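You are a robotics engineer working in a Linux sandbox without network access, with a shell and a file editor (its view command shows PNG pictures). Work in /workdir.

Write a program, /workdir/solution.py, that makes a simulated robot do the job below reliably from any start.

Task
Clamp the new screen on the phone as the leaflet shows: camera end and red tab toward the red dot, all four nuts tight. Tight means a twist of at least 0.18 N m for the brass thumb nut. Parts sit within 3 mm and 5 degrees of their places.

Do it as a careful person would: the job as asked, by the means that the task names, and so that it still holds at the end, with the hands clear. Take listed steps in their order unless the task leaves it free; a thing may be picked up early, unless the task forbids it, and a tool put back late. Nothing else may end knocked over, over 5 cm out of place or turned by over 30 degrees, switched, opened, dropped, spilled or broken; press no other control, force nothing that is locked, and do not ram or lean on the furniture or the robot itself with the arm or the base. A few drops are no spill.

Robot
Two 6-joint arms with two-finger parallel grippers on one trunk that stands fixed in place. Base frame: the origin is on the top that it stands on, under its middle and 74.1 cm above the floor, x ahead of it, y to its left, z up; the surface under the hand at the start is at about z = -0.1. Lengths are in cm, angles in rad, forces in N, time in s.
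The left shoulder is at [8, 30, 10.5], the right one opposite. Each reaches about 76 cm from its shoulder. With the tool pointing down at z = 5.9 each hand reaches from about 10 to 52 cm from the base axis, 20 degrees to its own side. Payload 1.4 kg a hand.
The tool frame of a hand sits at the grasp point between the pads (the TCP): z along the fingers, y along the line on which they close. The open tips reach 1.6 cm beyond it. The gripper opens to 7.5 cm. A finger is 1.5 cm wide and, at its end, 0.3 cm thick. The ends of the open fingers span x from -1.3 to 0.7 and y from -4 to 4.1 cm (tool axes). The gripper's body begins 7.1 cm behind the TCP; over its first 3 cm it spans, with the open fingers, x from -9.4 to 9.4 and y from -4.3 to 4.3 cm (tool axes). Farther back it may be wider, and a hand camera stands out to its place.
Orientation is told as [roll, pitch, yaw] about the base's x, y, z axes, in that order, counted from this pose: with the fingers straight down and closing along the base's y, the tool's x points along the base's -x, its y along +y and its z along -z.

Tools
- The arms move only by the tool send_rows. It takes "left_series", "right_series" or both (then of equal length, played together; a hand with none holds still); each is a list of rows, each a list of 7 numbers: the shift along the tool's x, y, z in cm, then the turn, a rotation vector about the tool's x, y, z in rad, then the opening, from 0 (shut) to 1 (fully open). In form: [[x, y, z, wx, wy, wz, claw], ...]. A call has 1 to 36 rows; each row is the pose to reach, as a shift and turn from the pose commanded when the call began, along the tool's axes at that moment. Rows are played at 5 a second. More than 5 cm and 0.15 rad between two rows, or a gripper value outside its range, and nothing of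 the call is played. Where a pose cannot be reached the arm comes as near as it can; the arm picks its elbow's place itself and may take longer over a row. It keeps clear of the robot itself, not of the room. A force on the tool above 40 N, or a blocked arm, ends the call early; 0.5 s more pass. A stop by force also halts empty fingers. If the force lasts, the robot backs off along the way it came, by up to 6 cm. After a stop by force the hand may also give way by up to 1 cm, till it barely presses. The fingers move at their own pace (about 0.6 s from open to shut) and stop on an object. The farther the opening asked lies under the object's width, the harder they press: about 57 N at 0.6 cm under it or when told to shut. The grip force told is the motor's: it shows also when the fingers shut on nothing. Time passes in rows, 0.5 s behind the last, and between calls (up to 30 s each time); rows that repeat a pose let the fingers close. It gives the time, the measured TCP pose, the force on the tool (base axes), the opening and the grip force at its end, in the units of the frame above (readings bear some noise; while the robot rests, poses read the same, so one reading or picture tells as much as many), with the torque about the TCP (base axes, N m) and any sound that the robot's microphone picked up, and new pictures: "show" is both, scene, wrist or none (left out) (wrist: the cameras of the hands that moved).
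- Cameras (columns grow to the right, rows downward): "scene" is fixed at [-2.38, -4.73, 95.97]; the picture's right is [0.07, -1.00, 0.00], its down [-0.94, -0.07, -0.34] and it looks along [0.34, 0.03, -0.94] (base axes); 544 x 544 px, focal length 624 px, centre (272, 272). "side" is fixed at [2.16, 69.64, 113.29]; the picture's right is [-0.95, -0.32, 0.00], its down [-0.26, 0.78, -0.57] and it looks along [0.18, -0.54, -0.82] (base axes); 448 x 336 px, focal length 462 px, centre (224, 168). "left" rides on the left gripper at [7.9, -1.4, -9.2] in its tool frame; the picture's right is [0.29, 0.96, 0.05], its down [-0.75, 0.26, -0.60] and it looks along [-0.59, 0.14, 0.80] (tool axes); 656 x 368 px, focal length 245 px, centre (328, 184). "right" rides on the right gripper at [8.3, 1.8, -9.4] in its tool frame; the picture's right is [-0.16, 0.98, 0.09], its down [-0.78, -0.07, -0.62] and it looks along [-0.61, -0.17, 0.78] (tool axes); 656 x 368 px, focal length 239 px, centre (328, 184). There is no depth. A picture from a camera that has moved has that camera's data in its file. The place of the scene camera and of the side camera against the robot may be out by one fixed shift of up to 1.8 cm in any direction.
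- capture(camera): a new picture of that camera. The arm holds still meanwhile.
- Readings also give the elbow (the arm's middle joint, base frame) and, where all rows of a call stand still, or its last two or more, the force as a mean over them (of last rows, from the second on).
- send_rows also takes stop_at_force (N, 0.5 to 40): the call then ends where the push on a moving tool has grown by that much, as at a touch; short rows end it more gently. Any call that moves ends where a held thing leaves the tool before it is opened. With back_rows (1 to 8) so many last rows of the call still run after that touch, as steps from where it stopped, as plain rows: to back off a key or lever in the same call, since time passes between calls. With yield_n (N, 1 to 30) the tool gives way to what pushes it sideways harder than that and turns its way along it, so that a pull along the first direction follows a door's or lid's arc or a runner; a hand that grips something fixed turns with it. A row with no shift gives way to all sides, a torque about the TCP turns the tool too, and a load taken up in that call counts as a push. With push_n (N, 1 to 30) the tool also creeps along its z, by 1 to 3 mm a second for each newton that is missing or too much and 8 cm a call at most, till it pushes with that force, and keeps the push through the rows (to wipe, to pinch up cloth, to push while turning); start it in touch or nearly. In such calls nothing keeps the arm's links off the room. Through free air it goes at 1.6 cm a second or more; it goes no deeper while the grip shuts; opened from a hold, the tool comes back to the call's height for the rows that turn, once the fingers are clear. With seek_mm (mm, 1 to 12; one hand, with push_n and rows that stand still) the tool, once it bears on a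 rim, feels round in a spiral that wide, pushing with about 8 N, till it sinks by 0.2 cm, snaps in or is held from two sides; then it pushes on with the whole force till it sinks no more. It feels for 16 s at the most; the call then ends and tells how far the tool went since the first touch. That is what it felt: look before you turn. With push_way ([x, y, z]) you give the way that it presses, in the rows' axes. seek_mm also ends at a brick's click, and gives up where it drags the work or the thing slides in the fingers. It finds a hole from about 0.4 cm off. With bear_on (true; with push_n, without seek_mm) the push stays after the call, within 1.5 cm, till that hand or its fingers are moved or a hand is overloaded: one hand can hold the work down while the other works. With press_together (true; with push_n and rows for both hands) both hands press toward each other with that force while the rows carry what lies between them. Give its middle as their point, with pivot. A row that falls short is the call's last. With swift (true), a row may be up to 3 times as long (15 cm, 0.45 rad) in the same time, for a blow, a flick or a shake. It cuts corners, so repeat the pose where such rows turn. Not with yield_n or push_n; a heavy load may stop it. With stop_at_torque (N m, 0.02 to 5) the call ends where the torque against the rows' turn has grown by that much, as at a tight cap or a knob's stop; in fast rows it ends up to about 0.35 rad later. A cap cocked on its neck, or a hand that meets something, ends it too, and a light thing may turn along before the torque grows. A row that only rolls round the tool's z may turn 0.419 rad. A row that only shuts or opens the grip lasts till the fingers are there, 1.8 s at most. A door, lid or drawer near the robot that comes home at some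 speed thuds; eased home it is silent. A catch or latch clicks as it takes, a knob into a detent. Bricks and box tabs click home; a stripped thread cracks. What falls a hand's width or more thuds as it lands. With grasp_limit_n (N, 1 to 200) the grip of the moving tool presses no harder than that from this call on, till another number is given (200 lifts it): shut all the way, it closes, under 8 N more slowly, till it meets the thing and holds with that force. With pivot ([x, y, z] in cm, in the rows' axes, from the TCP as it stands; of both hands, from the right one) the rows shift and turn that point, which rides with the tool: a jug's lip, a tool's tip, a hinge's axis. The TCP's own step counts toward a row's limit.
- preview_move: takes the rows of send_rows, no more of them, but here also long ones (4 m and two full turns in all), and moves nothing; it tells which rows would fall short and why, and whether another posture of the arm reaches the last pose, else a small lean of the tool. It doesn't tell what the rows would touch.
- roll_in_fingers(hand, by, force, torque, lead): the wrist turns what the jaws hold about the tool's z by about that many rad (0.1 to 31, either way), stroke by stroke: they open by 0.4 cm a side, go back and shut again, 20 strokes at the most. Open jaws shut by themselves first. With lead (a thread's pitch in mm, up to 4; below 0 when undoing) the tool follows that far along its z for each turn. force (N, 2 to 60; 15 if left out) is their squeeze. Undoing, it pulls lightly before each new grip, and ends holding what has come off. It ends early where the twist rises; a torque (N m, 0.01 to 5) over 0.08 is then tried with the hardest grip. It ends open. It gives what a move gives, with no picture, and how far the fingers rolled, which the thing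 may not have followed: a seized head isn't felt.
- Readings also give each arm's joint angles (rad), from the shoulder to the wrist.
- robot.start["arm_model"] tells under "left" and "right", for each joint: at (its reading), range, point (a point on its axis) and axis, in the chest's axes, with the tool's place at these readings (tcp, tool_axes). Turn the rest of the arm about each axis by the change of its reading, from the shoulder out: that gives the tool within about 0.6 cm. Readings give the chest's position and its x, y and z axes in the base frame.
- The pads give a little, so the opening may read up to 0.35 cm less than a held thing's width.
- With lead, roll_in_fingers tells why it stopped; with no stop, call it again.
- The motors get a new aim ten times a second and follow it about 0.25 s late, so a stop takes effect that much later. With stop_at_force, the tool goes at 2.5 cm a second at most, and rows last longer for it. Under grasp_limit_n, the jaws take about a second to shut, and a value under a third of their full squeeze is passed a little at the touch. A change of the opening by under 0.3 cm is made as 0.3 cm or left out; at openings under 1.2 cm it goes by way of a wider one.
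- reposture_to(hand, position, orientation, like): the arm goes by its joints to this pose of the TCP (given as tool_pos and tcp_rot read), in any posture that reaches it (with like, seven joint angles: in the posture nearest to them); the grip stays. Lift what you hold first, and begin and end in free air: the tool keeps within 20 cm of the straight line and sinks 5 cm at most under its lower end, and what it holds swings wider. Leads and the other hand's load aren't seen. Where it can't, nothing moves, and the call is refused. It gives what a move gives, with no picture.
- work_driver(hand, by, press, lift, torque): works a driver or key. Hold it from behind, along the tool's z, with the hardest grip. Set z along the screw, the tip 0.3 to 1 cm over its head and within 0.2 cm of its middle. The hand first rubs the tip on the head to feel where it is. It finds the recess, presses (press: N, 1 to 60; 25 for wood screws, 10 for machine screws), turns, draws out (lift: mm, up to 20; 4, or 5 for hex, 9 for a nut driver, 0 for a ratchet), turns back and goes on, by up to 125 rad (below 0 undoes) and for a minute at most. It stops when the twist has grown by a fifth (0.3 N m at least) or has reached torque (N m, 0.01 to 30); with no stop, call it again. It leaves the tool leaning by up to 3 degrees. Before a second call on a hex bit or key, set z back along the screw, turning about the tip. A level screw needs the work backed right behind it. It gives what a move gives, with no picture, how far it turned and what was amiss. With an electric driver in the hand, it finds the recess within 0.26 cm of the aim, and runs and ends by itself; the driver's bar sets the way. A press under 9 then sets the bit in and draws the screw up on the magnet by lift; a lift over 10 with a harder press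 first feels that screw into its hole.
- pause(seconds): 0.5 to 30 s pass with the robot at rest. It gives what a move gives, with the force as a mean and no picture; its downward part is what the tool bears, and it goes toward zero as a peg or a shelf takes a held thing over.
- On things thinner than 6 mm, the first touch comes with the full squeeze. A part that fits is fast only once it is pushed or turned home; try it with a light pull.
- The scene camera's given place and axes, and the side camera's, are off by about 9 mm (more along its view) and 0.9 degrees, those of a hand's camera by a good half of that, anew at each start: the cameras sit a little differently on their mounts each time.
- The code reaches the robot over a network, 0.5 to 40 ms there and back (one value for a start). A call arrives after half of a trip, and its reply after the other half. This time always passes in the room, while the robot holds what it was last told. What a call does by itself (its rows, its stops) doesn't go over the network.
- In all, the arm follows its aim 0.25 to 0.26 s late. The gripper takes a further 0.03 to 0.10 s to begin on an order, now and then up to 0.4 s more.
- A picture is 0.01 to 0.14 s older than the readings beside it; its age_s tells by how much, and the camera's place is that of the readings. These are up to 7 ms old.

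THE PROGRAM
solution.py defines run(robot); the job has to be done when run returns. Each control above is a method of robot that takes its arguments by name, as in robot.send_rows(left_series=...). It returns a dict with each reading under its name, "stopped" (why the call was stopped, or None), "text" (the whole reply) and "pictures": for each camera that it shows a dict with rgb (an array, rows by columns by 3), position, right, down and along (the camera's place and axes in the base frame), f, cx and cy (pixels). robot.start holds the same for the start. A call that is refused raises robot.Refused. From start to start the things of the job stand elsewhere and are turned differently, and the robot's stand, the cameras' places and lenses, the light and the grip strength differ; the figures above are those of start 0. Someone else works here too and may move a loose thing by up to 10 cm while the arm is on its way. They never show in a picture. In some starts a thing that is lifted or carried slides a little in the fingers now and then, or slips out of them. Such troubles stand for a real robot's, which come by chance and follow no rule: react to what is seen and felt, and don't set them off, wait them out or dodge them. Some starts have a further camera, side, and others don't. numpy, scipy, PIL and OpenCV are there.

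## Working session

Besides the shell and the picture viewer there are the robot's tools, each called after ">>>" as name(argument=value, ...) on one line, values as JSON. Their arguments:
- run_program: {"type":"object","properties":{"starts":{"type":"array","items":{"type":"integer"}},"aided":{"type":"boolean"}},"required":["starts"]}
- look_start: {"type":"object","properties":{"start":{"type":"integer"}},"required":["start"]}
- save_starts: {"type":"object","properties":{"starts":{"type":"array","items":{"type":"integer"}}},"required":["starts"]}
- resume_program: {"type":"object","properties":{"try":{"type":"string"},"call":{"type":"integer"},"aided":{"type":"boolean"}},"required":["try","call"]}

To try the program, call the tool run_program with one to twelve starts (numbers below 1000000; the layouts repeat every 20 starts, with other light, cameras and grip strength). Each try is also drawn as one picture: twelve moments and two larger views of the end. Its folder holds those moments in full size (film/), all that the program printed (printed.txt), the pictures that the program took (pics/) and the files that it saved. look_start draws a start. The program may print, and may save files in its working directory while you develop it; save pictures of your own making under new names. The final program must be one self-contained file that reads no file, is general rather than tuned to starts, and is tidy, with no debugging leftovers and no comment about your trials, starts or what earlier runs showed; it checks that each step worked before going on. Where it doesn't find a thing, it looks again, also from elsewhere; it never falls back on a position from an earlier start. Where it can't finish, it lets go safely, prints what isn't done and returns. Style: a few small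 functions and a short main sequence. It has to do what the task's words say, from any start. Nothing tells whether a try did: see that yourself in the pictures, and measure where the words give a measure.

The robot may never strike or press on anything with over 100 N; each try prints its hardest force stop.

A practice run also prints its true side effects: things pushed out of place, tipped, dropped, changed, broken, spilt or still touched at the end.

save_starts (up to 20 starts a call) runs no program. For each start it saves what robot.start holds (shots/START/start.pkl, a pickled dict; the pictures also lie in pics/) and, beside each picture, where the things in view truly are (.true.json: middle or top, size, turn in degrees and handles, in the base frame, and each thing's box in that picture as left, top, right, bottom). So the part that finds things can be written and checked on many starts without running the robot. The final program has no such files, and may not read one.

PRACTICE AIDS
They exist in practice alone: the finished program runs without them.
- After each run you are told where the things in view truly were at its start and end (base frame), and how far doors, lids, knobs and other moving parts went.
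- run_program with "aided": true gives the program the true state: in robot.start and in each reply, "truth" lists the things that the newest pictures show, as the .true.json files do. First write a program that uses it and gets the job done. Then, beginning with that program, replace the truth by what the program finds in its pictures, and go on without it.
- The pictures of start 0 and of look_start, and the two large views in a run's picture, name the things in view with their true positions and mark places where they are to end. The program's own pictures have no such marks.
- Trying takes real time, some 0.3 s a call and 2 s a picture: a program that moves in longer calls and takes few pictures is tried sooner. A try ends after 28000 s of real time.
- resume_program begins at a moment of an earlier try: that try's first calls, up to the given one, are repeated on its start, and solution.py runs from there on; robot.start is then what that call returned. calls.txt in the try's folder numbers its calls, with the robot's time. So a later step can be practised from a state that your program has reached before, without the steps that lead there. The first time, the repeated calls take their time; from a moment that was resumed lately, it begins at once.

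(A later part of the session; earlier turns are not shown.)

View /workdir/v/m.png

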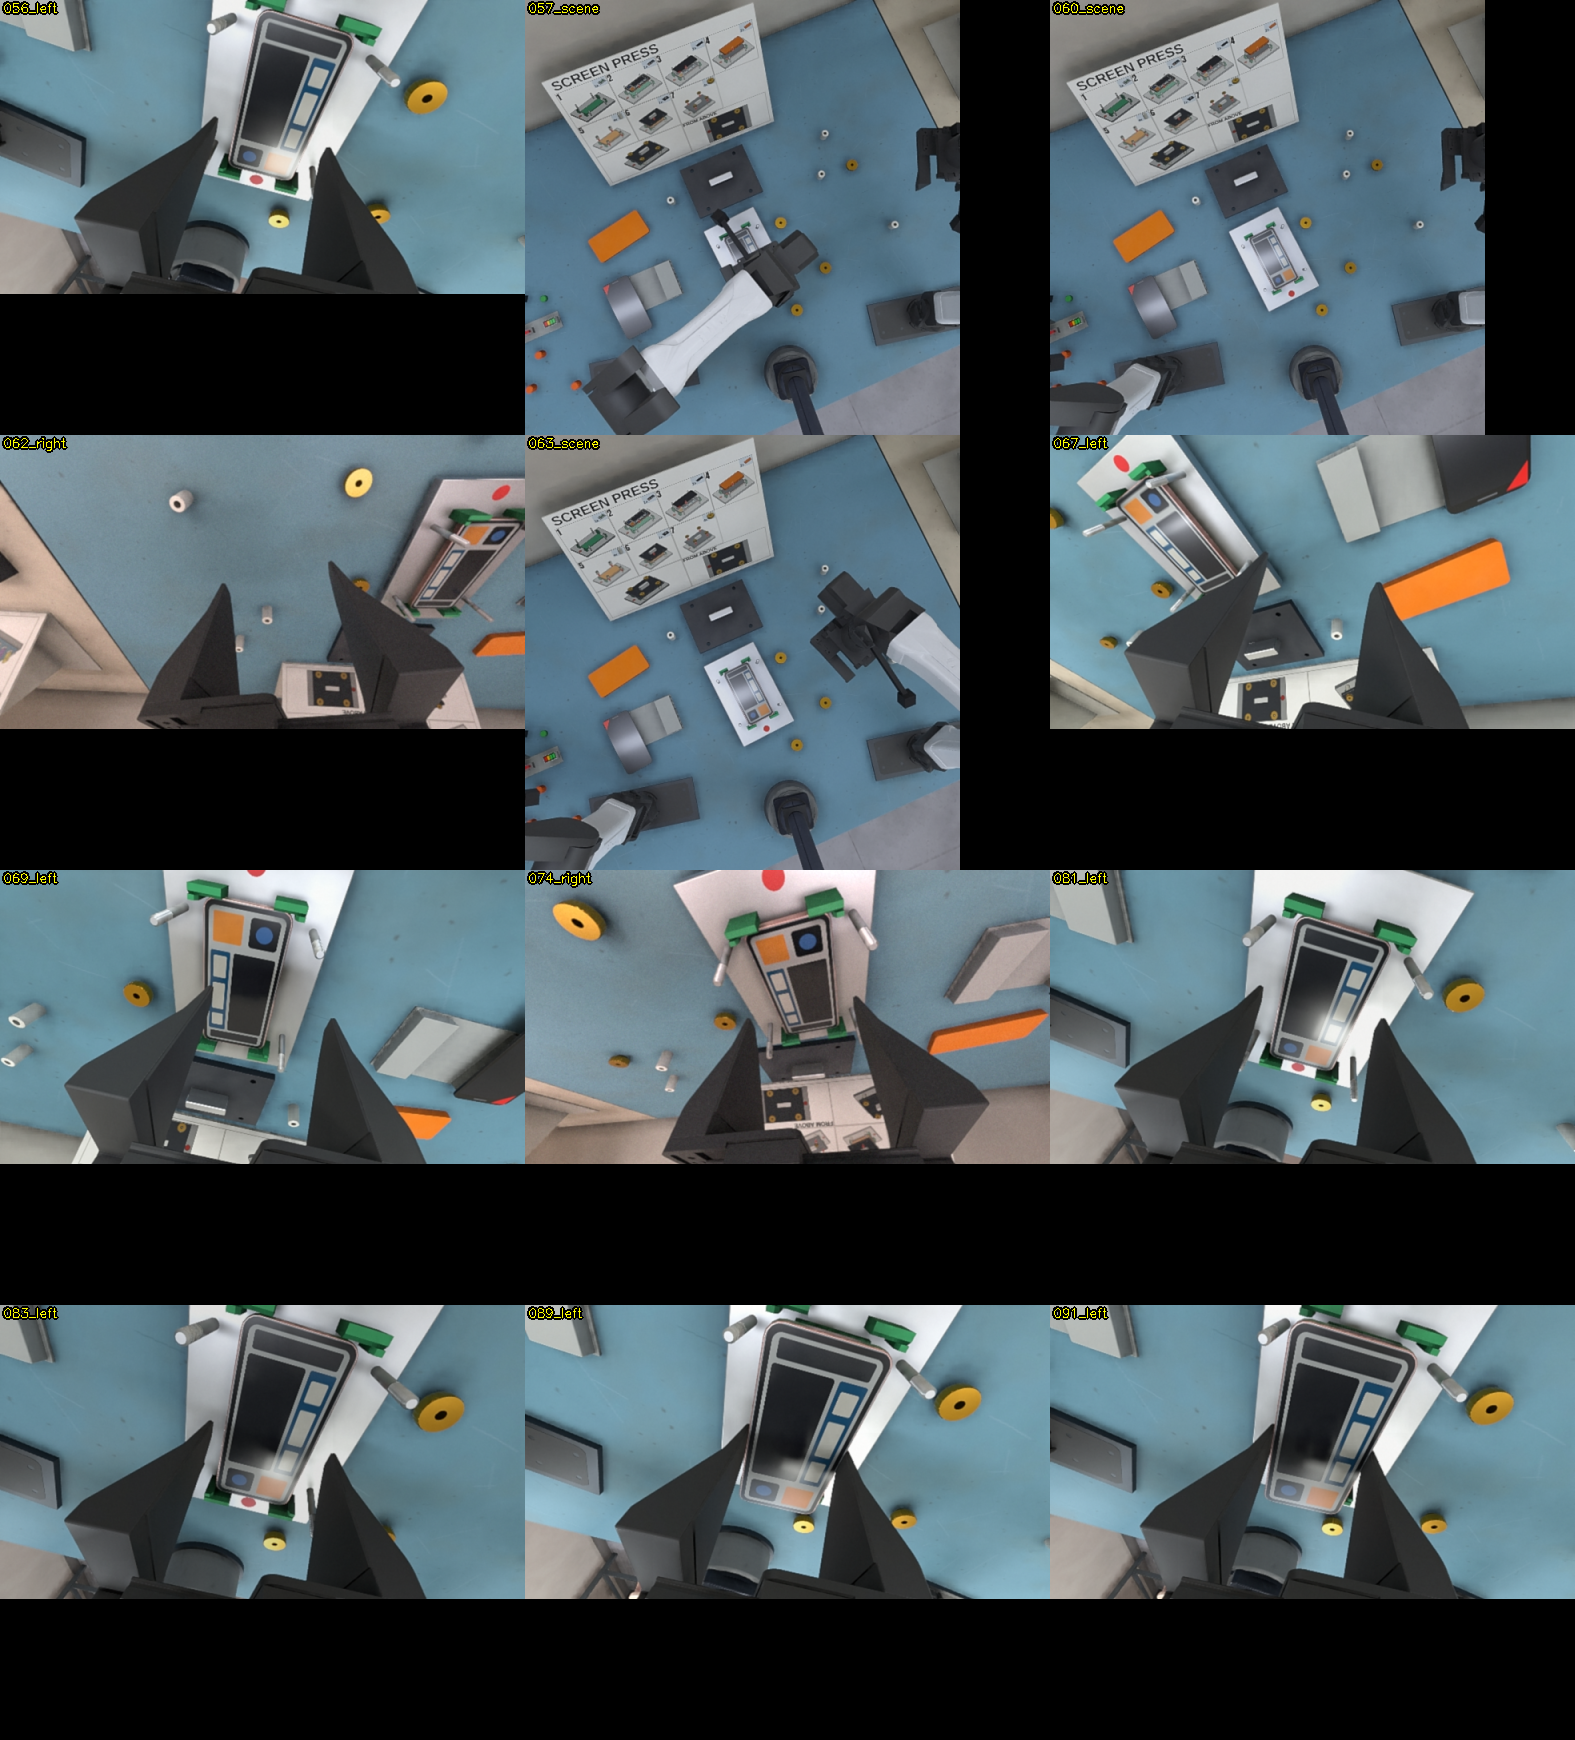

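```bash
cd /workdir && cat src/30_vision.py src/35_finder.py src/45_survey.py src/50_room.py
```

```text
# ---------------------------------------------------------------- fitting shapes to pictures

Fit = namedtuple("Fit", "pose share count")     # edge points that were met: their share in the worst direction, their count


def tones(colour):
    red, green, blue = np.moveaxis(np.maximum(colour, 0), -1, 0)
    total = red + green + blue + 30
    return np.stack([(green - np.maximum(red, blue)) / total / 0.06, (red - np.maximum(green, blue)) / total / 0.1,
                     (red - blue) / total / 0.15] + 2 * [np.log(red + 20) / 0.15] + 3 * [-np.log(total) / 0.25])


class Photo:
    """A picture, the pose of its camera, and a mask of what is covered by the hand."""

    def __init__(self, picture):
        self.rgb = cv2.GaussianBlur(np.asarray(picture["rgb"], np.float32), (0, 0), 0.7)
        self.focal, self.centre = picture["f"], np.array([picture["cx"], picture["cy"]]) - 0.5
        axes = np.transpose([picture["right"], picture["down"], picture["along"]])
        self.pose = frame(picture["position"], Rotation.from_matrix(axes).as_rotvec())
        self.covered = np.ones(self.rgb.shape[:2], np.uint8)
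        self.covered[4:-4, 4:-4] = 0
        self.tones = tones(self.rgb)

    def pixels(self, points):
        return points[..., :2] / np.maximum(points[..., 2:], 0.5) * self.focal + self.centre

    def index(self, pixels):
        height, width = self.covered.shape
        return (np.clip(pixels[..., 1] + 0.5, 0, height - 1).astype(int),
                np.clip(pixels[..., 0] + 0.5, 0, width - 1).astype(int))

    def cover(self, pose, hulls):
        for points in hulls:
            hull = cv2.convexHull(self.pixels(apply(inv(self.pose) @ pose, points)).round().astype(np.int32))
            cv2.fillConvexPoly(self.covered, hull, 1)
            cv2.polylines(self.covered, [hull], True, 1, 6)

    def cover_balls(self, balls):
        centres = apply(inv(self.pose), balls[:, :3])
        for (x, y), radius in zip(self.pixels(centres), balls[:, 3] * self.focal / centres[:, 2]):
            cv2.circle(self.covered, (int(x), int(y)), int(abs(radius)), 1, -1)

    def outline(self, solids, view):
        """Points, pixels, outward normals and tones of the solids' edges; view is their pose in the camera."""
        rows = visible_edges(solids, inv(view)[:3, 3])
        at, ahead, inside = (self.pixels(apply(view, rows[:, :3] + 0.01 * step))
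                             for step in (0, rows[:, 3:6], rows[:, 6:9]))
        normal = (ahead - at)[:, ::-1] * [1, -1]
        normal *= (-np.sign(((inside - at) * normal).sum(1)) / (norm(normal, axis=1) + 1e-12))[:, None]
        return rows[:, :3], at, normal, rows[:, 9].astype(int)

    def nearest_edges(self, at, normal, tone, reach):
        """How far along each normal the picture has an edge of the right tone, and how clear it is."""
        steps = np.arange(-reach - 2.5, reach + 2.6, 0.5)
        lines, aside = at[:, None] + steps[:, None] * normal[:, None], (normal[:, ::-1] * [0.7, -0.7])[:, None]
        colour = sum(cv2.remap(self.rgb, (lines + k * aside).astype(np.float32), None, cv2.INTER_CUBIC,
                               borderMode=cv2.BORDER_REPLICATE) for k in (-1, 1)) / 2
        each = np.arange(len(at))
        level = tones(colour)[tone, each]
        right_way = np.clip(level[:, 2:-8] - level[:, 8:-2] + LENIENCE[tone, None], GLARE[tone, None], 1)
        slope, steps = norm(colour[:, 6:-4] - colour[:, 4:-6], axis=2), steps[6:-6]
        before, here, after = slope[:, :-2], slope[:, 1:-1], slope[:, 2:]
        clear = (here >= before) * (here > after) * (here > 4) * right_way[:, 1:-1] * here / (here + 15)
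        best = each, (clear * np.exp(-0.8 * (steps / reach) ** 2)).argmax(1)
        between = np.clip((after - before) / np.maximum(2 * here - before - after, 1e-3), -1, 1) / 4
        return (steps + between)[best], clear[best] * (clear[best] > 0.15)

    def slide(self, solids, view, span):
        """The view, shifted by up to span to where the tones suit the outline best."""
        points, _, normal, tone = self.outline(solids, view)
        some = np.flatnonzero(tone != ANY)
        some = some[::len(some) // 150 + 1]
        points, normal, tone = apply(view, points[some]), normal[some], tone[some]
        across = np.linspace(-span, span, 21)
        ray = points.mean(0) / norm(points.mean(0))
        shifts = np.array([[x, y, 0] + d * ray for x, y, d in product(across, across, (-1, -0.5, 0, 0.5, 1))])
        at = self.pixels(points + shifts[:, None])
        gap = 1.5 + 0.05 * span * self.focal / points[:, 2].mean()
        inner, outer = (self.tones[(tone, *self.index(at + way * gap * normal))] for way in (-1, 1))
        score = (np.clip(inner - outer, -1, 1) * (self.covered[self.index(at)] == 0)).mean(1)
        return frame(shifts[np.argmax(score - 0.03 * norm(shifts, axis=1) / span)]) @ view

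    def search(self, solids, guess, scale, doubt, span):
        """The best of several fits that begin up to span from the guess."""
        best, view = Fit(guess, 0.0, 0), scaled(inv(self.pose) @ guess, 1 / scale)
        for turn in (0, 1, -1):
            start = self.slide(solids, self.slide(solids, view @ frame(turn=turn * doubt[5] * UP), span), 0.6)
            best = max(best, self.fit(solids, guess, scale, doubt, start), key=lambda fit: fit.share)
            if best.share > 0.8:
                break
        return best

    def fit(self, solids, guess, scale, doubt, view=None, reaches=(8, 5, 3, 2, 2)):
        """The pose of the solids, near a guess that has these six standard deviations."""
        start = scaled(inv(self.pose) @ guess, 1 / scale)
        view = start if view is None else view
        firmness = 1 / np.square(doubt)
        for reach in reaches:
            outline = self.outline(solids, view)
            seen = (self.covered[self.index(outline[1])] == 0) & (apply(view, outline[0])[:, 2] > 2)
            if seen.sum() < 10:
                return Fit(guess, 0.0, 0)
            points, at, normal, tone = (values[seen] for values in outline)
            off, clear = self.nearest_edges(at, normal, tone, reach)
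            rays = apply(view, points)
            pull = (np.c_[normal, -(normal * rays[:, :2]).sum(1) / rays[:, 2]] * self.focal / rays[:, 2:]) @ view[:3, :3]
            rates, step, moved = np.c_[pull, np.cross(points, pull)], np.zeros(6), difference(start, view)
            for width in (1, 0.6, 0.35, 0.25, 0.25):
                weighted = rates.T * clear / (1 + ((off - rates @ step) / (width * reach)) ** 2) ** 2 / (0.4 * reach) ** 2
                step = np.linalg.solve(weighted @ rates + np.diag(firmness), weighted @ off - firmness * moved)
            view = view @ frame(step[:3], step[3:])
        met = (clear > 0) & (abs(off - rates @ step) < 1)
        trace_fit(self, at + (rates @ step)[:, None] * normal, met)  #DEV
        shares = np.linalg.eigvals(np.linalg.solve(normal.T @ normal + np.eye(2), normal[met].T @ normal[met]))
        return Fit(self.pose @ scaled(view, scale), shares.real.min(), met.sum())


# ---------------------------------------------------------------- looking for things

def sweep(photo, kind, middle, span, scale):
    """Level poses round a middle where the picture shows every group of probes, with their scores, the best first."""
    signs, yaws, step = kind.signs, kind.yaws, 0.25 if kind.ways else 0.12
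    size, rim = int(2 * span / step / scale), int((norm(np.vstack(signs)[:, :2], axis=1).max() + 2) / step)
    grid = np.dstack([*np.mgrid[-rim:size + rim, -rim:size + rim] - size / 2, np.zeros((size + 2 * rim,) * 2)]) * step

    @cache
    def layer(height, tone):
        at = photo.pixels(apply(inv(photo.pose), middle + (grid + height * UP) * scale)).astype(np.float32)
        shown = np.where(photo.covered, np.nan, photo.tones[int(tone)])
        return cv2.remap(shown, at, None, cv2.INTER_LINEAR, borderValue=np.nan)

    def contrast(row, turn):
        ends = (apply(turn, [row[:3] - row[3:6], row[:3] + row[3:6]]) / step + rim + 0.5).astype(int)
        inner, outer = (layer(row[2], row[6])[i:i + size, j:j + size] for i, j, _ in ends)
        return cv2.patchNaNs(np.clip(abs(inner - outer) if row[6] == ANY else inner - outer, -1, 1), 0.1)

    scores = np.ones((len(yaws), size, size), np.float32)
    for (score, yaw), rows in product(zip(scores, yaws), signs):
        score *= np.maximum(sum(contrast(row, frame(turn=yaw * UP)) for row in rows) / len(rows), 0)
    best, found = scores.max(0) ** (1 / len(signs)), []
    for _ in range(16):
        i, j = np.unravel_index(cv2.blur(best, (3, 3)).argmax(), best.shape)
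        yaw = yaws[sum(np.roll(scores[:, i, j], k) / (1 + 3 * abs(k)) for k in range(-5, 6)).argmax()]
        found.append((best[i, j], frame(middle + grid[i + rim, j + rim] * scale, yaw * UP)))
        cv2.circle(best, (int(j), int(i)), int(2 / step), 0, -1)
    return found


# ---------------------------------------------------------------- where the base and the arms truly are

class Survey:
    """A Kalman filter over both arms' joint offsets, the pose of the base and the size of the parts."""
    NOISE = np.diag(np.square([0.1, 0.1, 0.1, 0.004, 0.004, 0.005]))
    DRIFT = np.diag(np.square([0.0005] * 12 + [0.015, 0.015, 0, 0.001, 0]))
    SHOVE = np.diag(np.square([0] * 12 + [1, 1, 0, 0.1, 0]))

    def __init__(self, arms, base, scale):
        self.arms = arms
        self.adopt(np.r_[np.zeros(12), base[:3, 3], heading(base), scale])
        self.spread = np.diag(np.square([0] * 12 + [2, 2, 0.6, 0.03, 0.02]))
        for k, arm in enumerate(arms):      # the offsets turn the tool much more than they shift it
            shifts = arm.chain(arm.zero)[1][:3] / 0.8
            loose = np.diag(1 / np.square([0.04, 0.04, 0.04, 0.06, 0.06, 0.09]))
            self.spread[6 * k:6 * k + 6, 6 * k:6 * k + 6] = inv(loose + shifts.T @ shifts)

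    def adopt(self, state):
        self.state, self.base, self.scale = state, frame(state[12:15], state[15] * UP), state[16]
        self.bench = state[14] - SLAB * self.scale
        self.arms[0].offset, self.arms[1].offset = state[:6], state[6:12]

    def update(self, arm, view):
        """Take in the pose of the base as the arm's camera sees it."""
        view, before = scaled(view, 1 / self.scale), self.state

        def misfit(state):
            self.adopt(state)
            return difference(arm.pose(), self.base @ inv(arm.mount @ scaled(view, self.scale)))

        state, spread = before, self.spread + self.DRIFT
        for turn in range(3):
            miss = misfit(state)
            rates = np.transpose([(misfit(state + step) - miss) / 1e-5 for step in np.eye(17) * 1e-5])
            if turn == 0 and miss @ np.linalg.solve(rates @ spread @ rates.T + self.NOISE, miss) > 25:
                spread = spread + self.SHOVE
            gain = spread @ rates.T @ inv(rates @ spread @ rates.T + self.NOISE)
            if turn == 0: trace("survey miss", miss * [10, 10, 10, 1e3, 1e3, 1e3])  #DEV
            state = before - gain @ (miss + rates @ (before - state))
        self.spread = spread - gain @ rates @ spread
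        self.adopt(state)


# ---------------------------------------------------------------- what stands where

class Room:
    """The arms, the things as they were last seen, and the parts that are in their seats."""
    POLE = [disc(0, 0, 5.5, 0, 6), disc(0, 0, 4.5, 6, 11), disc(0, 0, 2.7, 11, 90)]
    SHOULDERS = [solid for y in (-30, 30) for solid in (box(6, y, 4.2, 11.3, 0, 5.6), disc(6, y, 7.2, 2, 12))]
    NEIGHBOURS = [box(70, y, 28, 30, 0, 30) for y in (-79, 79)]
    LEFT_EDGE = 28                      # beyond this y, the bench is someone else's

    def __init__(self, robot):
        self.robot, self.arms = robot, [Arm(robot, "left"), Arm(robot, "right")]
        self.arms[0].berth, self.arms[1].berth = self.arms[0].swung(0.9, 24, 12), self.arms[1].swung(-0.2, 25, 12)
        self.other = dict(zip(self.arms, self.arms[::-1]))
        self.parked_balls = {arm: np.vstack([arm.balls(arm.solve(arm.berth)[0], 0)[:18], [*apply(arm.berth, [-2, 0, -10]), 9]])
                             for arm in self.arms}
        self.survey = Survey(self.arms, frame(UP), 1.0)
        self.sightings = defaultdict(list)      # for each kind, pairs of score and pose, the surest first
        self.placed = []                # pairs of kind and seat
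        self.turned = defaultdict(float)        # how far the nut in a seat has been turned
        self.tightness = {}             # and the twist that it has withstood
        self.awkward = []               # poses of the tool that have led to trouble
        self.mistaken = []              # poses where a part was sighted and could not be taken
        self.measured = {}              # for a kind, the pose in which a close view has just shown it
        self.unsure = None              # a move that may have left its part on a stud
        self.scene_error, self.untouched, self.twists = np.eye(4), None, cycle((0, 1, -1))

    def open_seats(self, kind):
        return [seat for seat in kind.seats if (kind, seat) not in self.placed]

    def seat_pose(self, seat):
        return self.survey.base @ frame(np.multiply(seat, self.survey.scale))

    def assembly(self, shown=()):
        """The solids of the base and its parts; of those that are not shown, only what they hide counts."""
        return BASE.solids + [solid.shifted(seat) for kind, seat in self.placed
                              for solid in (kind.solids if kind in shown else kind.bulk)]

    def things(self):
        """Kind, pose and scale of all that stands in the way."""
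        things = [(kind, pose) for kind, sightings in self.sightings.items() for _, pose in sightings]
        things += [(STUD, self.seat_pose(seat)) for seat in STUD.seats]
        things += [(kind, self.seat_pose(seat)) for kind, seat in self.placed if kind is PLATE]
        return [(kind, pose, 1 if kind is LEAFLET else self.survey.scale) for kind, pose in things]

    def gaps(self, points, besides=()):
        """How far each point is from the nearest thing, besides those that stand at the given poses."""
        gaps = [solid.distance(points) for solid in self.POLE + self.SHOULDERS + self.NEIGHBOURS]
        for kind, pose, scale in self.things():
            local = apply(inv(pose), np.vstack([points] + [[*other[:2, 3], -9] for other in besides])) / scale
            gap = np.min([solid.distance(local) for solid in kind.bulk], axis=0) * scale
            if kind is LEAFLET or (gap[len(points):] > 0).all():
                gaps.append(gap[:len(points)])
        return np.min(gaps, axis=0)

    def space_round(self, pose):
        """How far the nearest thing is, seen from above."""
        return self.gaps(np.array([[*pose[:2, 3], -9]]))[0]

    def clearance(self, arm, path, width, besides):
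        balls, others = np.vstack([arm.balls(joints, width)[5:] for joints in path]), self.parked_balls[self.other[arm]]
        to_other_arm = (cdist(balls[:, :3], others[:, :3]) - others[:, 3]).min(1) - 1.5
        return (np.minimum(self.gaps(balls[:, :3], besides), to_other_arm) - balls[:, 3]).min()

    def strain(self, arm, tool, width):
        """How ill a pose of the tool suits an arm: 0 if it is reached with room to spare."""
        if abs(arm.twist(tool)) > 2.3 or tool[2, 2] > -0.75 or arm.reach(tool @ frame([-4.4, 0, -16.5])) > 61:
            return 99
        joints, miss = arm.solve(tool, 0.05)
        if miss > 1:
            return 99
        cramped, stretched = max(0, 1.5 - self.clearance(arm, [joints], width, [tool])), max(0, 0.85 - joints[2])
        tried = sum(norm(difference(tool, other) * [1, 1, 1, 10, 10, 10]) < 3 for other in self.awkward)
        return 30 * miss + 3 * arm.solve(raised(tool, 4), joints=joints)[1] + 5 * cramped ** 2 + 80 * stretched ** 2 + 3 * tried ** 2

    def scene(self):
        photo = Photo(self.robot.capture(camera="scene")["pictures"]["scene"])
        photo.pose = self.scene_error @ photo.pose
        for arm in self.arms:
            photo.cover_balls(arm.balls(arm.joints, arm.width) * [1, 1, 1, 0.6])
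        trace_photo(None, photo)  #DEV
        return photo

    def resting(self, photo, kind, pose):
        """A pose on the bench, moved along its line of sight onto the base or the plate if these are in the way."""
        ray = (photo.pose - pose)[:3, 3]
        steps = np.outer(np.arange(6, 0, -0.1), ray / ray[2])
        supports = [(other, place) for other, place, _ in self.things() if other in (BASE, PLATE) and other is not kind]
        supports += [(other, self.seat_pose(seat)) for other, seat in self.placed if not other.small]
        for step, (other, place) in product(steps, supports):
            if other.bulk[0].distance(apply(inv(place), [pose[:3, 3] + step]) / self.survey.scale) < -0.3:
                return frame(step) @ pose
        return pose

    def sight(self, photo, kind, middle, span):
        """Sweep a picture for things of a kind, leaving out what only looks like them or is already in its seat."""
        for other, pose, scale in self.things():
            if other is LEAFLET and kind is not LEAFLET:
                photo.cover(pose, [solid.vertices() for solid in other.bulk])
            elif other is STUD and not kind.ways:
                photo.cover(pose, [disc(0, 0, 1.2, 0, 5.5).vertices() * scale])
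            elif other is PLATE and kind.small:
                photo.cover(pose, [other.bulk[1].vertices() * scale])
        return sweep(photo, kind, np.r_[middle, self.survey.bench + kind.level], span, 1 if kind is LEAFLET else self.survey.scale)

    def note(self, photo, kinds, middle=(35, 0), span=48):
        """Take in where the picture shows things of these kinds; what it does not show is remembered."""
        for kind in kinds:
            found, doubtful = self.sight(photo, kind, middle, span), self.mistaken
            if kind.righted:            # what has lain there all along is hardly a fallen part
                before = self.sight(self.untouched, kind, middle, span)
                doubtful = doubtful + 2 * [pose for score, pose in before if score > kind.sure - 0.06]
            trace("  sweep", kind.name, [(round(float(s), 2), p[:2, 3].round(1).tolist()) for s, p in found if s > kind.sure - 0.1])  #DEV
            new = [(score, self.resting(photo, kind, pose)) for score, pose in found if score > kind.sure and pose[0, 3] > -2]
            old = [(kind.sure + (0.3 if apart(pose, self.survey.base) < 7.5 else 0.05), pose) for _, pose in self.sightings[kind]
                   if all(apart(pose, other) > 2.5 for _, other in new)]
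            rated = [(score - 0.04 * sum(apart(pose, other) < 2.5 for other in doubtful), pose) for score, pose in new + old]
            rated = sorted((sighting for sighting in rated if sighting[0] > kind.sure), key=lambda sighting: -sighting[0])
            self.sightings[kind] = rated[:len(self.open_seats(kind))]
```

```bash
cd /workdir && cat src/55_travel.py src/60_plan.py src/20_shapes.py
```

```text
# ---------------------------------------------------------------- getting about

def travel(room, arm, goal):
    """Go up, across and down to the goal, round anything tall, with the other arm out of the way."""
    if goal is not arm.berth:
        park(room, room.other[arm])
    sag = 4 if arm.load and arm.load.kind is PLATE else 0
    height, width, ends = room.survey.bench + 11 + sag, 7.5 * arm.claw or arm.width, (arm.pose(), goal)
    first, last = (raised(pose, max(0, height - pose[2, 3])) for pose in ends)
    wanted = min(1.8, room.clearance(arm, [arm.solve(pose)[0] for pose in (first, last)], width, ends)) - 0.3
    detours = [[]] + [[arm.swung(bearing, reach, height, twist)] for twist in (0, 1.3, -1.3) for reach in (28, 21, 36)
                      for bearing in np.linspace(arm.bearing(first), arm.bearing(last), 3)]

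    def lack(detour):
        path = arm.path([*detour, last], 5, arm.solve(first)[0])
        inside = min(arm.reach(first), arm.reach(last), 19) - 1 - min(arm.reach(arm.pose(joints)) for joints in path)
        return max(inside / 4, wanted - room.clearance(arm, path, width, ends))

    missing, detour = cheapest(((lack(detour), detour) for detour in detours), 0)
    if detour or missing > 0: trace("  detour", missing, wanted, [p[:3, 3] for p in detour])  #DEV
    if missing > 1.5 and goal is not arm.berth:
        raise Trouble(f"the {arm.side} arm has no clear way")
    arm.move(first, first, *detour, last, goal)
    arm.check_free()


def park(room, *arms):
    for arm in arms:
        if not arm.parked:
            travel(room, arm, arm.berth)
            arm.parked = True


def views(room):
    """Pictures of the bench from ever more places, each with the middle and span of what it shows."""
    yield room.scene(),
    park(room, *room.arms)
    yield room.scene(),
    for (bearing, reach, twist), arm in product(((0.5, 24, 0), (0, 22, 1.3), (0, 22, -1.3), (0, 36, 0), (1, 24, 0),
                                                (0.6, 34, 0), (1, 22, 1.3), (-0.4, 24, 0)), room.arms[::-1]):
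        inward = -np.sign(arm.points[0, 1])
        tool = arm.swung(inward * bearing, reach, room.survey.bench + 12, inward * twist)
        if room.strain(arm, tool, arm.width) < 8:
            travel(room, arm, tool)
            yield arm.look(), tool[:2, 3], 24
            yield room.scene(),


def find(room, kind):
    """How a thing of this kind lies, and where; it is looked for from other places until it shows."""
    for count, (photo, *area) in enumerate(views(room)):
        room.note(photo, PARTS[PARTS.index(kind):] if kind in PARTS and not area else [kind], *area)
        if count and not any(room.sightings[state] for state in states(kind)):
            room.note(photo, states(kind)[1:], *area)
        for state in states(kind)[::-1]:
            if room.sightings[state]:
                pose = room.sightings[state][0][1]
                return state, next(other for other in (room.measured.get(state, pose), pose) if apart(pose, other) < 3)
    room.mistaken = []
    raise Trouble(f"no {kind.name} is to be seen")


def see_base(room, arm, photo):
    """The pose of the base in a picture of the hand's camera, which also improves the survey."""
    survey, solids = room.survey, room.assembly([PLATE])
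    fit = photo.fit(solids, survey.base, survey.scale, [0.5] * 3 + [0.02, 0.02, 0.03], reaches=(10, 8, 5, 3, 2, 2))
    if fit.share < 0.6:
        start = photo.slide(solids, scaled(inv(photo.pose) @ survey.base, 1 / survey.scale), 4)
        wide = photo.fit(solids, survey.base, survey.scale, [2] * 3 + [0.1] * 3, start, (20, 14, 10, 8, 5, 3, 2, 2))
        fit = max(fit, wide, key=lambda fit: fit.count)
    trace("  base", fit.share, fit.count)  #DEV
    if fit.share < 0.45:
        raise Trouble("the base is not where it was")
    if not room.open_seats(PLATE):      # the plate has play on the studs, so it must not have the last word
        first = fit  #DEV
        fit = photo.fit(room.assembly(), fit.pose, survey.scale, [0.1, 0.1, 0.02, 0.002, 0.002, 0.01], reaches=(3, 2, 2))
        trace("  base2", fit.share, fit.count, difference(first.pose, fit.pose) * MM)  #DEV
    view = inv(photo.pose) @ fit.pose
    survey.update(arm, view)
    room.sightings[BASE] = [(1, survey.base)]
    return arm.pose() @ arm.mount @ view


def get_bearings(room):
    """Find leaflet and base, and learn from several views of the base where the hands and cameras truly are."""
    room.scene_error = np.eye(4)
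    park(room, *room.arms)
    find(room, LEAFLET)
    guess, photo = find(room, BASE)[1], room.scene()
    ray = (photo.fit(BASE.solids, guess, 1, [2, 2, 10, 0.001, 0.001, 0.1]).pose - photo.pose)[:3, 3]
    scale = (guess - photo.pose)[2, 3] / ray[2]
    survey = room.survey = Survey(room.arms, guess, scale)
    TR["survey"] = survey; trace("scale", scale, guess[:3, 3])  #DEV
    for arm in room.arms[::-1]:
        arm.calibrate()
        for twist in (0, 1.2, -1.2):
            tools = [tool_at(survey.base[:3, 3] + (8 if twist else 10) * UP, arm.bearing(survey.base) + twist * share)
                     @ frame([back, aside, 0]) for share in (1, 0.5) for back in (3.5, 0) for aside in (0, 3, -3)]
            studs = [room.seat_pose(seat) for seat in STUD.seats]
            travel(room, arm, cheapest(((-room.clearance(arm, [arm.solve(tool)[0]], 7.5, studs), tool) for tool in tools), -3)[1])
            see_base(room, arm, arm.look())
            fit = photo.fit(BASE.solids, guess, survey.scale, [2, 2, 4, 0.001, 0.001, 0.1])
            error = frame((survey.base - fit.pose)[:3, 3])
            room.sightings[LEAFLET] = [(1, error @ inv(room.scene_error) @ room.sightings[LEAFLET][0][1])]
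            room.scene_error = error
    trace("survey", survey.state[:12] * 1e3, survey.state[12:16], survey.scale, error[:3, 3], true("base"))  #DEV
    room.untouched, photo.pose = photo, room.scene_error @ photo.pose
    return True


# ---------------------------------------------------------------- choosing an arm and a grip

Hold = namedtuple("Hold", "arm lean shift grip")        # grip: the pose of the tool on the part, shifted off its middle
Move = namedtuple("Move", "hold start end seat")        # without a seat, the part is laid down to be taken anew


def holds(room, kind):
    flips = (0, np.pi) if kind.ways == 1 or kind.righted else (0,)
    leans = (0, 0.2, -0.2, 0.4, -0.4) + ((0.55, -0.55, 0.68, -0.65) if kind.small else ())
    shifts = (0, 3, -3) if kind.flat else (0,)
    height = kind.tips * room.survey.scale + 0.6
    return [Hold(arm, lean, shift, backed(tool_at([shift, 0, height + 0.45 * abs(lean)], flip, lean), 1))
            for shift, lean, arm, flip in product(shifts, leans, room.arms, flips)]


def opening(room, kind):
    return min(7.5, kind.width * room.survey.scale + 1.7)


def stroke(room, arm, seat):
    """The yaws, from high to low, through which a hand can turn round a stud."""
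    pose = raised(room.seat_pose(seat), 2.2)
    yaws = arm.bearing(pose) + np.arange(2.2, -2.3, -0.13)
    runs = groupby(yaws, lambda yaw: room.strain(arm, tool_at(pose[:3, 3], yaw), opening(room, NUT)) < 1.5)
    return max((list(run) for free, run in runs if free), key=len, default=[])


def rated_turns(room, kind, hold, pose, twist=0.0):
    """What it costs to hold a part in each of the like turns of a pose, the cheapest first."""
    def cost(tool):
        return (room.strain(hold.arm, tool, opening(room, kind)) + 6 * abs(hold.lean) + abs(hold.shift)
                + 0.5 * (abs(hold.arm.twist(tool)) - twist) ** 2 + 0.03 * abs(hold.arm.reach(tool) - 28))

    return sorted(((cost(turned @ hold.grip), turned) for turned in turns(pose, kind.ways or 16)), key=lambda offer: offer[0])


def best_turn(*arguments):
    return rated_turns(*arguments)[0]


def best_take(room, kind, hold, start):
    """The best turn in which to take a part; near the robot's body, the robot is asked whether it would go there."""
    offers, arm = rated_turns(room, kind, hold, start), hold.arm
    inward = min((np.r_[point[:2] - start[:2, 3], 0] for point in (arm.points[0], 0 * UP)), key=norm)
    best = (np.inf, None) if norm(inward) < 19 and offers[0][0] < 60 else offers[0]
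    for cost, turned in offers:
        for height in (-0.7, 1):
            if cost < min(best[0], 60):
                tool = frame(0.6 * inward / norm(inward) + height * UP) @ turned @ hold.grip
                cost += 12 * arm.shortfall(tool, opening(room, kind))
        best = cheapest([best, (cost, turned)])
    return best


def best_seat(room, kind, hold):
    """What it costs to put a part in with this hold, its pose there, and the seat."""
    offers = []
    for seat in room.open_seats(kind):
        pose = room.seat_pose(seat)
        if hold.shift or hold.lean and not kind.ways:
            offers.append((99, pose, seat))
        elif kind is NUT:
            yaws = stroke(room, hold.arm, seat)[2:] or [0]
            offers.append((5000 / len(yaws) ** 2.5, frame(pose[:3, 3], yaws[0] * UP), seat))
        else:
            offers.append((*best_turn(room, kind, hold, pose, 0 if kind.ways else 1.4), seat))
    return cheapest(offers)


def bare_spots(room, kind, start):
    """Poses on the bench where the scene camera sees room for a part and the fingers."""
    park(room, *room.arms)
    photo = room.scene()
    room.note(photo, PARTS[PARTS.index(states(kind)[0]) + 1:])
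    shade = np.log(photo.rgb + 20)
    busy = (cv2.morphologyEx(shade, cv2.MORPH_GRADIENT, np.ones((3, 3))).max(2) > 0.2) | (photo.covered > 0)
    half = kind.bulk[0].ring.max(0) * room.survey.scale + 1.5
    patch = np.array([[x, y, 0] for x in np.linspace(-half[0], half[0], 25) for y in np.linspace(-half[1], half[1], 15)])
    for x, y in product(range(10, 48, 3), range(-39, 42, 3)):
        if np.hypot(x, y) > 16 and room.space_round(frame([x, y, 0])) > half[1]:
            for spot in turns(frame([x, y, room.survey.bench], heading(start) * UP), 12 if kind.ways else 1):
                points = apply(spot, patch)
                bare = busy[photo.index(photo.pixels(apply(inv(photo.pose), points)))].mean() < 0.02
                if bare and room.gaps(points).min() > 0 and points[:, 1].max() < room.LEFT_EDGE:
                    yield spot


def plan_seating(room, kind, start):
    """The best move toward a seat: straight there, or to a spot where an arm gets a better grip."""
    options = [(hold, best_take(room, kind, hold, start), best_seat(room, kind, hold)) for hold in holds(room, kind)]
    direct = cheapest((take[0] + put[0], Move(hold, take[1], *put[1:])) for hold, take, put in options)
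    takers, putters = (sorted(options, key=lambda option: option[k][0])[:4 if kind.ways else 2] for k in (1, 2))
    bound = takers[0][1][0] + putters[0][2][0] + 7

    def relay(spot):
        firsts = [(hold, take, best_turn(room, kind, hold, spot)) for hold, take, _ in takers]
        cost, move = cheapest((take[0] + lay[0], Move(hold, take[1], lay[1], None)) for hold, take, lay in firsts)
        if cost < 99:
            cost += min(best_turn(room, kind, hold, spot)[0] + put[0] for hold, _, put in putters)
        return cost + 4, move

    trace("  direct", direct[0], bound)  #DEV
    if direct[0] > bound:
        spots = sorted(bare_spots(room, kind, start), key=lambda spot: apart(spot, start) + apart(spot, room.survey.base))
        direct = cheapest([direct, cheapest(map(relay, spots), bound)])
    return direct


def plan_righting(room, kind, start):
    """The best move that tips a fallen part most of a quarter turn, or else lays it where that can be done."""
    heights = np.outer([kind.righted.height, -kind.height], UP) * room.survey.scale / 2
    tip = frame(heights[0], [0, -1.33, 0]) @ frame(heights[1])
    takers = sorted(((*best_take(room, kind, hold, start), hold) for hold in holds(room, kind)), key=lambda taker: taker[0])
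    ways = [(*taker, tip) for taker in takers if taker[0] < 30 and abs(taker[2].lean) > 0.6] + [(*takers[0], np.eye(4))]

    def offers(spot):
        for cost, turned, hold, turn in ways:
            more, end = best_turn(room, states(kind)[0], hold._replace(grip=turn @ hold.grip), spot, 1.4 * (turn is not tip))
            yield cost + more + 25 * (turn is not tip), Move(hold, turned, end @ turn, None)

    spots = sorted(bare_spots(room, states(kind)[0], start),
                   key=lambda spot: apart(spot, start) - 5 * min(10, room.gaps(spot[None, :3, 3])[0]))
    return cheapest((cheapest(offers(spot)) for spot in spots[:25]), ways[0][0] + 8)


def plan_taking(room, kind, start):
    """The best move that only takes a part, to be handed over."""
    cost, turned, hold = cheapest((*best_take(room, kind, hold, start), hold) for hold in holds(room, kind))
    return cost, Move(hold, turned, turned, None)


def plan(room, kind, start):
    cost, move = (plan_seating if kind in PARTS else plan_taking if kind.flat else plan_righting)(room, kind, start)
    trace("PLAN", kind.name, cost, move.hold.arm.side, move.hold.lean, *[(p[:2, 3].round(1).tolist(), round(float(move.hold.arm.reach(p))), round(float(move.hold.arm.twist(p @ move.hold.grip)), 1)) for p in (move.start, move.end)], move.seat)  #DEV
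    if cost > 60:
        raise Trouble(f"neither arm can get at the {kind.name}")
    return move


# ---------------------------------------------------------------- shapes

GREEN, RED, WARM, PALE, SHADED, DARK, GLOSSY, ANY = range(8)    # how a face differs from its surroundings
LENIENCE = np.array([0, 0, 0, 0, 0.7, 0.7, 0.7, 1])             # what an edge counts for without that difference
GLARE = np.array([0, 0, 0, 0, 0.6, 0, 0.6, 1])                  # and with the opposite one


class Solid:
    """An upright convex prism. Its outline shows as `tone`, the rim of its top as `rim`."""

    def __init__(self, ring, low, high, tone=None, rim=None):
        self.ring, self.low, self.high, self.tone, self.rim = np.array(ring, float), low, high, tone, rim
        sides = np.roll(self.ring, -1, 0) - self.ring
        lengths = norm(sides, axis=1)
        self.along = np.c_[sides / lengths[:, None], 0 * lengths]
        self.out = np.cross(self.along, UP)
        self.planes = np.vstack([self.out, UP, -UP])
        self.offsets = np.r_[(self.out[:, :2] * self.ring).sum(1), high, -low]
        counts = (lengths / 0.3).astype(int) + 1
        self.side = np.repeat(np.arange(len(counts)), counts)
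        share = np.concatenate([(np.arange(n) + 0.5) / n for n in counts])
        self.marks = np.c_[self.ring[self.side] + share[:, None] * sides[self.side], 0 * share]

    def shifted(self, by):
        return Solid(self.ring + by[:2], self.low + by[2], self.high + by[2], self.tone, self.rim)

    def vertices(self):
        return np.array([[x, y, z] for x, y in self.ring for z in (self.low, self.high)])

    def edges(self, eye):
        """Rows of point, direction, inward direction and tone for the edges that face the eye."""
        if self.tone is None:
            return np.zeros((0, 10))
        facing = (((eye[:2] - self.ring) * self.out[:, :2]).sum(1) > 0) & (self.high > self.low)
        near, along, out = facing[self.side], self.along[self.side], self.out[self.side]
        one = np.ones(len(near))
        rows = [np.c_[self.marks + self.high * UP, along, -out, self.tone * one][~near],
                np.c_[self.marks + self.low * UP, along, np.outer(one, UP), self.tone * one][near]]
        if self.rim is not None:
            rows.append(np.c_[self.marks + self.high * UP, along, -out, self.rim * one][near])
        for corner in self.ring[facing != np.roll(facing, 1)]:
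            rows += [[[*corner, z, *UP, *(self.ring.mean(0) - corner), 0, self.tone]]
                     for z in np.arange(self.low + 0.15, self.high - 0.1, 0.2)]
        return np.vstack(rows)

    def probes(self):
        """Rows of point, outward step and tone round the top."""
        girth = np.ptp(self.ring, axis=0).min()
        some = np.linspace(0, len(self.marks), 4 + int(min(20, 6 * girth)), endpoint=False).astype(int)
        return np.c_[self.marks[some] + self.high * UP, self.out[self.side[some]] * (0.18 + 0.04 * girth), 0 * some + self.tone]

    def distance(self, points):
        return (points @ self.planes.T - self.offsets)[:, :-1].max(1)

    def hides(self, eye, points):
        gap = self.offsets + np.r_[[0.12] * len(self.out), -0.02, 0] - points @ self.planes.T
        rate = (eye - points) @ self.planes.T + 1e-9
        return np.where(rate < 0, gap / rate, 0).max(1) < np.where(rate > 0, gap / rate, 1).min(1)


def box(x, y, half_x, half_y, *rest, radius=0.0):
    arc = np.linspace(0, np.pi / 2, 5 if radius else 1)
    return Solid([[x + a * (half_x - radius) + radius * np.cos(t + k * np.pi / 2),
                   y + b * (half_y - radius) + radius * np.sin(t + k * np.pi / 2)]
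                  for k, (a, b) in enumerate(CORNERS) for t in arc], *rest)


def disc(x, y, radius, *rest):
    count = 16 if radius < 0.5 else 32
    arc = np.arange(count) * 2 * np.pi / count
    return Solid(np.c_[np.cos(arc), np.sin(arc)] * radius / np.cos(np.pi / count) + [x, y], *rest)


class Roller:
    """A disc that lies on its side, with its axis along x."""

    def __init__(self, x, height, radius, half, *tones):
        self.disc, self.low, self.high = disc(0, 0, radius, -half, half, *tones), height - radius, height + radius
        self.poses = [frame([x, 0, height], [0, way * np.pi / 2, 0]) for way in (1, -1)]
        self.tone, self.probes = tones[0], box(x, 0, half, radius, 0, height, *tones).probes

    def facing(self, eye):
        return max(self.poses, key=lambda pose: apply(inv(pose), eye)[2])

    def edges(self, eye):
        pose = self.facing(eye)
        point, along, inward, tone = np.split(self.disc.edges(apply(inv(pose), eye)), [3, 6, 9], axis=1)
        return np.c_[apply(pose, point), along @ pose[:3, :3].T, inward @ pose[:3, :3].T, tone]

    def hides(self, eye, points):
        back = inv(self.facing(eye))
        return self.disc.hides(apply(back, eye), apply(back, points))


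def visible_edges(solids, eye):
    rows = [solid.edges(eye) for solid in solids]
    owner = np.repeat(np.arange(len(rows)), [len(r) for r in rows])
    rows = np.vstack(rows)
    seen = np.ones(len(rows), bool)
    for k, solid in enumerate(solids):
        if solid.high > solid.low:
            seen &= (owner == k) | ~solid.hides(eye, rows[:, :3])
    return rows[seen]


class Fingers:
    """The outline of the open fingers as the hand's camera sees it, in the tool's frame."""
    low = high = 0
    LINE = np.array([[-5.439, 0.219, -3.903], [-0.657, -0.032, 1.401], [0.673, 0.04, 1.61],
                     [0.548, 0.326, 1.262], [0.561, 0.76, -1.21], [0.557, 2.476, -5.317]])
    STRETCHES = ((0.35, 0.93, 12, (0, 1, 0)), (0.25, 0.75, 4, (0, 1, 0)), (0.45, 0.55, 3, (0, 0, -1)),
                 (0.1, 0.85, 10, (0, -1, 0)), (0.08, 0.85, 14, (0, -1, 0)))

    def __init__(self, width):
        self.half = np.array([0, width / 2, 0])

    def edges(self, eye):
        rows = np.array([[*(a + t * (b - a) + self.half), *(b - a), *inward, DARK]
                         for a, b, (*span, inward) in zip(self.LINE, self.LINE[1:], self.STRETCHES)
                         for t in np.linspace(*span)])
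        return np.vstack([rows, rows * ([1, -1, 1] * 3 + [1])])

    def hulls(self):
        knee = [[-2.9, 0.1, -1.3], [0.7, 0.1, -1.3]]
        root = [[0.7, 0.3, -7], [0.7, 2.9, -6], [-7, 0.3, -7]]
        pieces = np.vstack([self.LINE[1:5], knee]), np.vstack([self.LINE[[0, 4, 5]], knee, root])
        body = np.array([[x, y, z] for x, z in ((1.2, -6.4), (-9, -6.4), (1.2, -10)) for y in (-6.5, 6.5)])
        return [(piece + self.half) * [1, side, 1] for piece in pieces for side in (-1, 1)] + [body]

    def balls(self):
        """Rows of centre and radius for balls that fill the fingers and the gripper's body."""
        knots = [[-0.7, 1.5, -8, 1.4], [0.2, 0.4, -1.2, 0.4], [0.5, 0.15, 1.45, 0.15], [-0.5, 0.15, 1.3, 0.15], [-8, 1.5, -8, 1.4]]
        finger = np.vstack(np.linspace(knots[:-1], knots[1:], 7)) + [*self.half, 0]
        body = [[x, y, -8.5, 1.4] for x in (-8, -4.4, -0.7) for y in (-2.9, 0, 2.9)]
        return np.vstack([finger, finger * [1, -1, 1, 1], body])
```

```bash
cd /workdir && cat dev/lib.py; cat dev.sh final.sh; ls dev; ls shots | tr '\n' ' '; cat runs/046_start125/pics/060_scene.json; cat dev/p1.py | head -40
```

```text
import pickle,sys,glob,json,os,re
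for f in sorted(glob.glob('/workdir/src/*.py')): exec(compile(open(f).read(),f,'exec'))
sys.path.append('/workdir');from mont import mont
np.set_printoptions(precision=3,suppress=True,linewidth=190)
def trace(*a): pass
def trace_fit(photo,at,met): photo.marks=getattr(photo,'marks',[])+[(at,met)]
def load(path):
    d=pickle.load(open(path if path.endswith('pkl') else path+'.pkl','rb'));run=os.path.dirname(os.path.dirname(path))
    d['pic']['rgb']=cv2.imread(f"{run}/pics/{d['pic']['png']}")[:,:,::-1]
    ph=Photo(d['pic']);ph.pose=d['pose'];ph.d=d;ph.tool=d['pose']@inv(d['mount']);ph.cover(ph.tool,Fingers(d['width']).hulls());return ph
def draw(ph,z=2,last=None):
    im=cv2.resize(np.clip(ph.rgb[:,:,::-1],0,255).astype(np.uint8),None,fx=z,fy=z,interpolation=cv2.INTER_CUBIC)
    for at,met in getattr(ph,'marks',[])[last:]:
        for p,g in zip(at,met): cv2.circle(im,tuple((np.clip((p+.5)*z-.5,-99,4000)*4).round().astype(int).tolist()),4,(255,0,255) if g else (0,255,255),-1,cv2.LINE_AA,2)
    return im
def rect(ph,P,hx,hy,res,sc=1):
    x,y=np.meshgrid(np.arange(-hx,hx,res),-np.arange(-hy,hy,res))
    uv=ph.pixels(apply(inv(ph.pose)@P,np.stack([x,y,0*x],-1)*sc)).astype(np.float32)
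    return np.clip(cv2.remap(ph.rgb,uv,None,cv2.INTER_CUBIC)[:,:,::-1],0,255).astype(np.uint8)
def moves(run):
    out=[];f=open(f'/workdir/runs/{run}/moves.pkl','rb')
    while 1:
        try: out.append(pickle.load(f))
        except EOFError: return out
def truth(i):
    out={}
    for c in ('scene','side','left','right'):
        T=json.load(open(f'/workdir/shots/{i}/pics/000_{c}.true.json'));T=T if isinstance(T,list) else T.get('things',T)
        for t in T:
            L=out.setdefault(t['name'].split()[-1] if 'leaflet' not in t['name'] or 'press' in t['name'] else 'other',[])
            if not any(t['centre']==u['centre'] for u in L): t['cam']=c;t['pose']=frame(t['centre'][:2]+[t['foot_top_z'][0]],np.radians(t['yaw'])*UP);L.append(t)
    return out
def start(i): return pickle.load(open(f'/workdir/shots/{i}/start.pkl','rb'))
def loads(path):
    d=pickle.load(open(path+'.pkl','rb'));run=os.path.dirname(os.path.dirname(path))
    d['pic']['rgb']=cv2.imread(f"{run}/pics/{d['pic']['png']}")[:,:,::-1]
    ph=Photo(d['pic']);ph.pose=d['pose'];ph.d=d;ph.covered=np.unpackbits(d['covered'])[:544*544].reshape(544,544).copy();return ph
def outlined(ph,z=1):
    im=draw(ph,z);c=cv2.findContours(cv2.resize(ph.covered,None,fx=z,fy=z,interpolation=0),cv2.RETR_LIST,cv2.CHAIN_APPROX_SIMPLE)[0];cv2.drawContours(im,c,-1,(0,0,255),1);return im
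#!/bin/sh
# dev build: sources + tracing + an experiment
cd /workdir && cat src/*.py dev/trace.py "$@" > solution.py
#!/bin/sh
# final build: the sources without the tracing lines
cd /workdir && cat src/*.py | grep -v '#DEV$' > solution.py && ! grep -n 'trace\|TR\[\|Spy\|\bMM\b' solution.py
ba.py
ba2.py
before_plate.py
big.py
cal.py
cal2.py
cams.pkl
contact.py
contact2.py
contact3.py
contact4.py
dips.py
drops.py
drops_big.py
e10.py
e11.py
e12.py
e2.py
e3.py
e4.py
e5.py
e6.py
e7.py
e8.py
e9.py
f1.py
f2.py
f3.py
fing.pkl
flip.py
g1.py
g2.py
guard.py
guard2.py
guard3.py
guard4.py
kin.py
kit.py
lags.py
lib.py
names.py
nutset.py
p1.py
p2.py
probe.py
res.py
sag.py
scr.py
seated.py
seeoff.py
skip.py
sleeves.py
slips.py
stats.py
t1.py
t10.py
t11.py
t12.py
t13.py
t14.py
t15.py
t16.py
t17.py
t18.py
t19.py
t2.py
t3.py
t4.py
t5.py
t6.py
t7.py
t8.py
t9.py
tab.py
trace.py
vis0.py
vis1.py
0 1 10 11 12 13 14 15 16 17 18 19 2 20 21 22 23 24 25 26 27 28 29 3 30 31 32 33 34 35 36 37 38 39 4 5 6 7 8 9 {"position": [20.83, 5.44, 97.88], "right": [-0.1966, -0.9805, 0.0], "down": [-0.9742, 0.1953, -0.1134], "along": [0.1112, -0.0223, -0.9935], "f": 561.5, "cx": 272.0, "cy": 272.0, "age_s": 0.069}exec(open('/workdir/dev/lib.py').read())
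import time
def trace(*a):
    if a[0]=='PLAN': OUT.append(f"{a[1][:2]}{a[2]:.0f}{a[3][0].upper()}{a[4] or ''} r{a[5][1]}/{a[5][2]}>{'' if a[7] else a[6][0]}r{a[6][1]}/{a[6][2]}")
def trace_photo(*a): pass
def park(room,*arms):
    for a in arms: a.joints=a.solve(a.berth)[0]
class Rob:
    def preview_move(s,**k): return dict(text="")
    def capture(s,camera): return s.start
for i in map(int,sys.argv[1:]):
    rob=Rob();rob.start=start(i);T=truth(i);room=Room(rob);sc=T['base'][0]['size'][0]/19;OUT=[];t0=time.time()
    ph=room.scene();room.note(ph,[LEAFLET,BASE]);B=raised(T['base'][0]['pose'],SLAB*sc)
    room.scene_error=frame((B-room.sightings[BASE][0][1])[:3,3]);room.survey=Survey(room.arms,B,sc);room.sightings[BASE]=[(1,B)]
    room.sightings[LEAFLET]=[(1,T['leaflet'][0]['pose'] if 'leaflet' in T else room.scene_error@room.sightings[LEAFLET][0][1])]
    T2=truth(i+20)
    for k in PARTS: room.sightings[k]=[(1,t['pose']) for t in max(T.get(k.name,[]),T2.get(k.name,[]),key=len)]
    room.note=lambda *a:None
    for kind in PARTS:
        n=0
        while room.sightings[kind] and n<3*len(kind.seats):
            n+=1
            try: m=plan(room,kind,room.sightings[kind][0][1])
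            except Trouble as e: OUT.append('FAIL');room.sightings[kind].pop(0);continue
            room.sightings[kind].pop(0)
            if m.seat: room.placed.append((kind,m.seat))
            else: room.sightings[kind].insert(0,(1,m.end))
    print(i,f'{time.time()-t0:.0f}s',[[len(stroke(room,a,s)) for a in room.arms] for s in NUT.seats],' | '.join(o for o in OUT if '[' in o or o=='FAIL' or int(re.search(r'\d+',o)[0])>5),flush=True)
```

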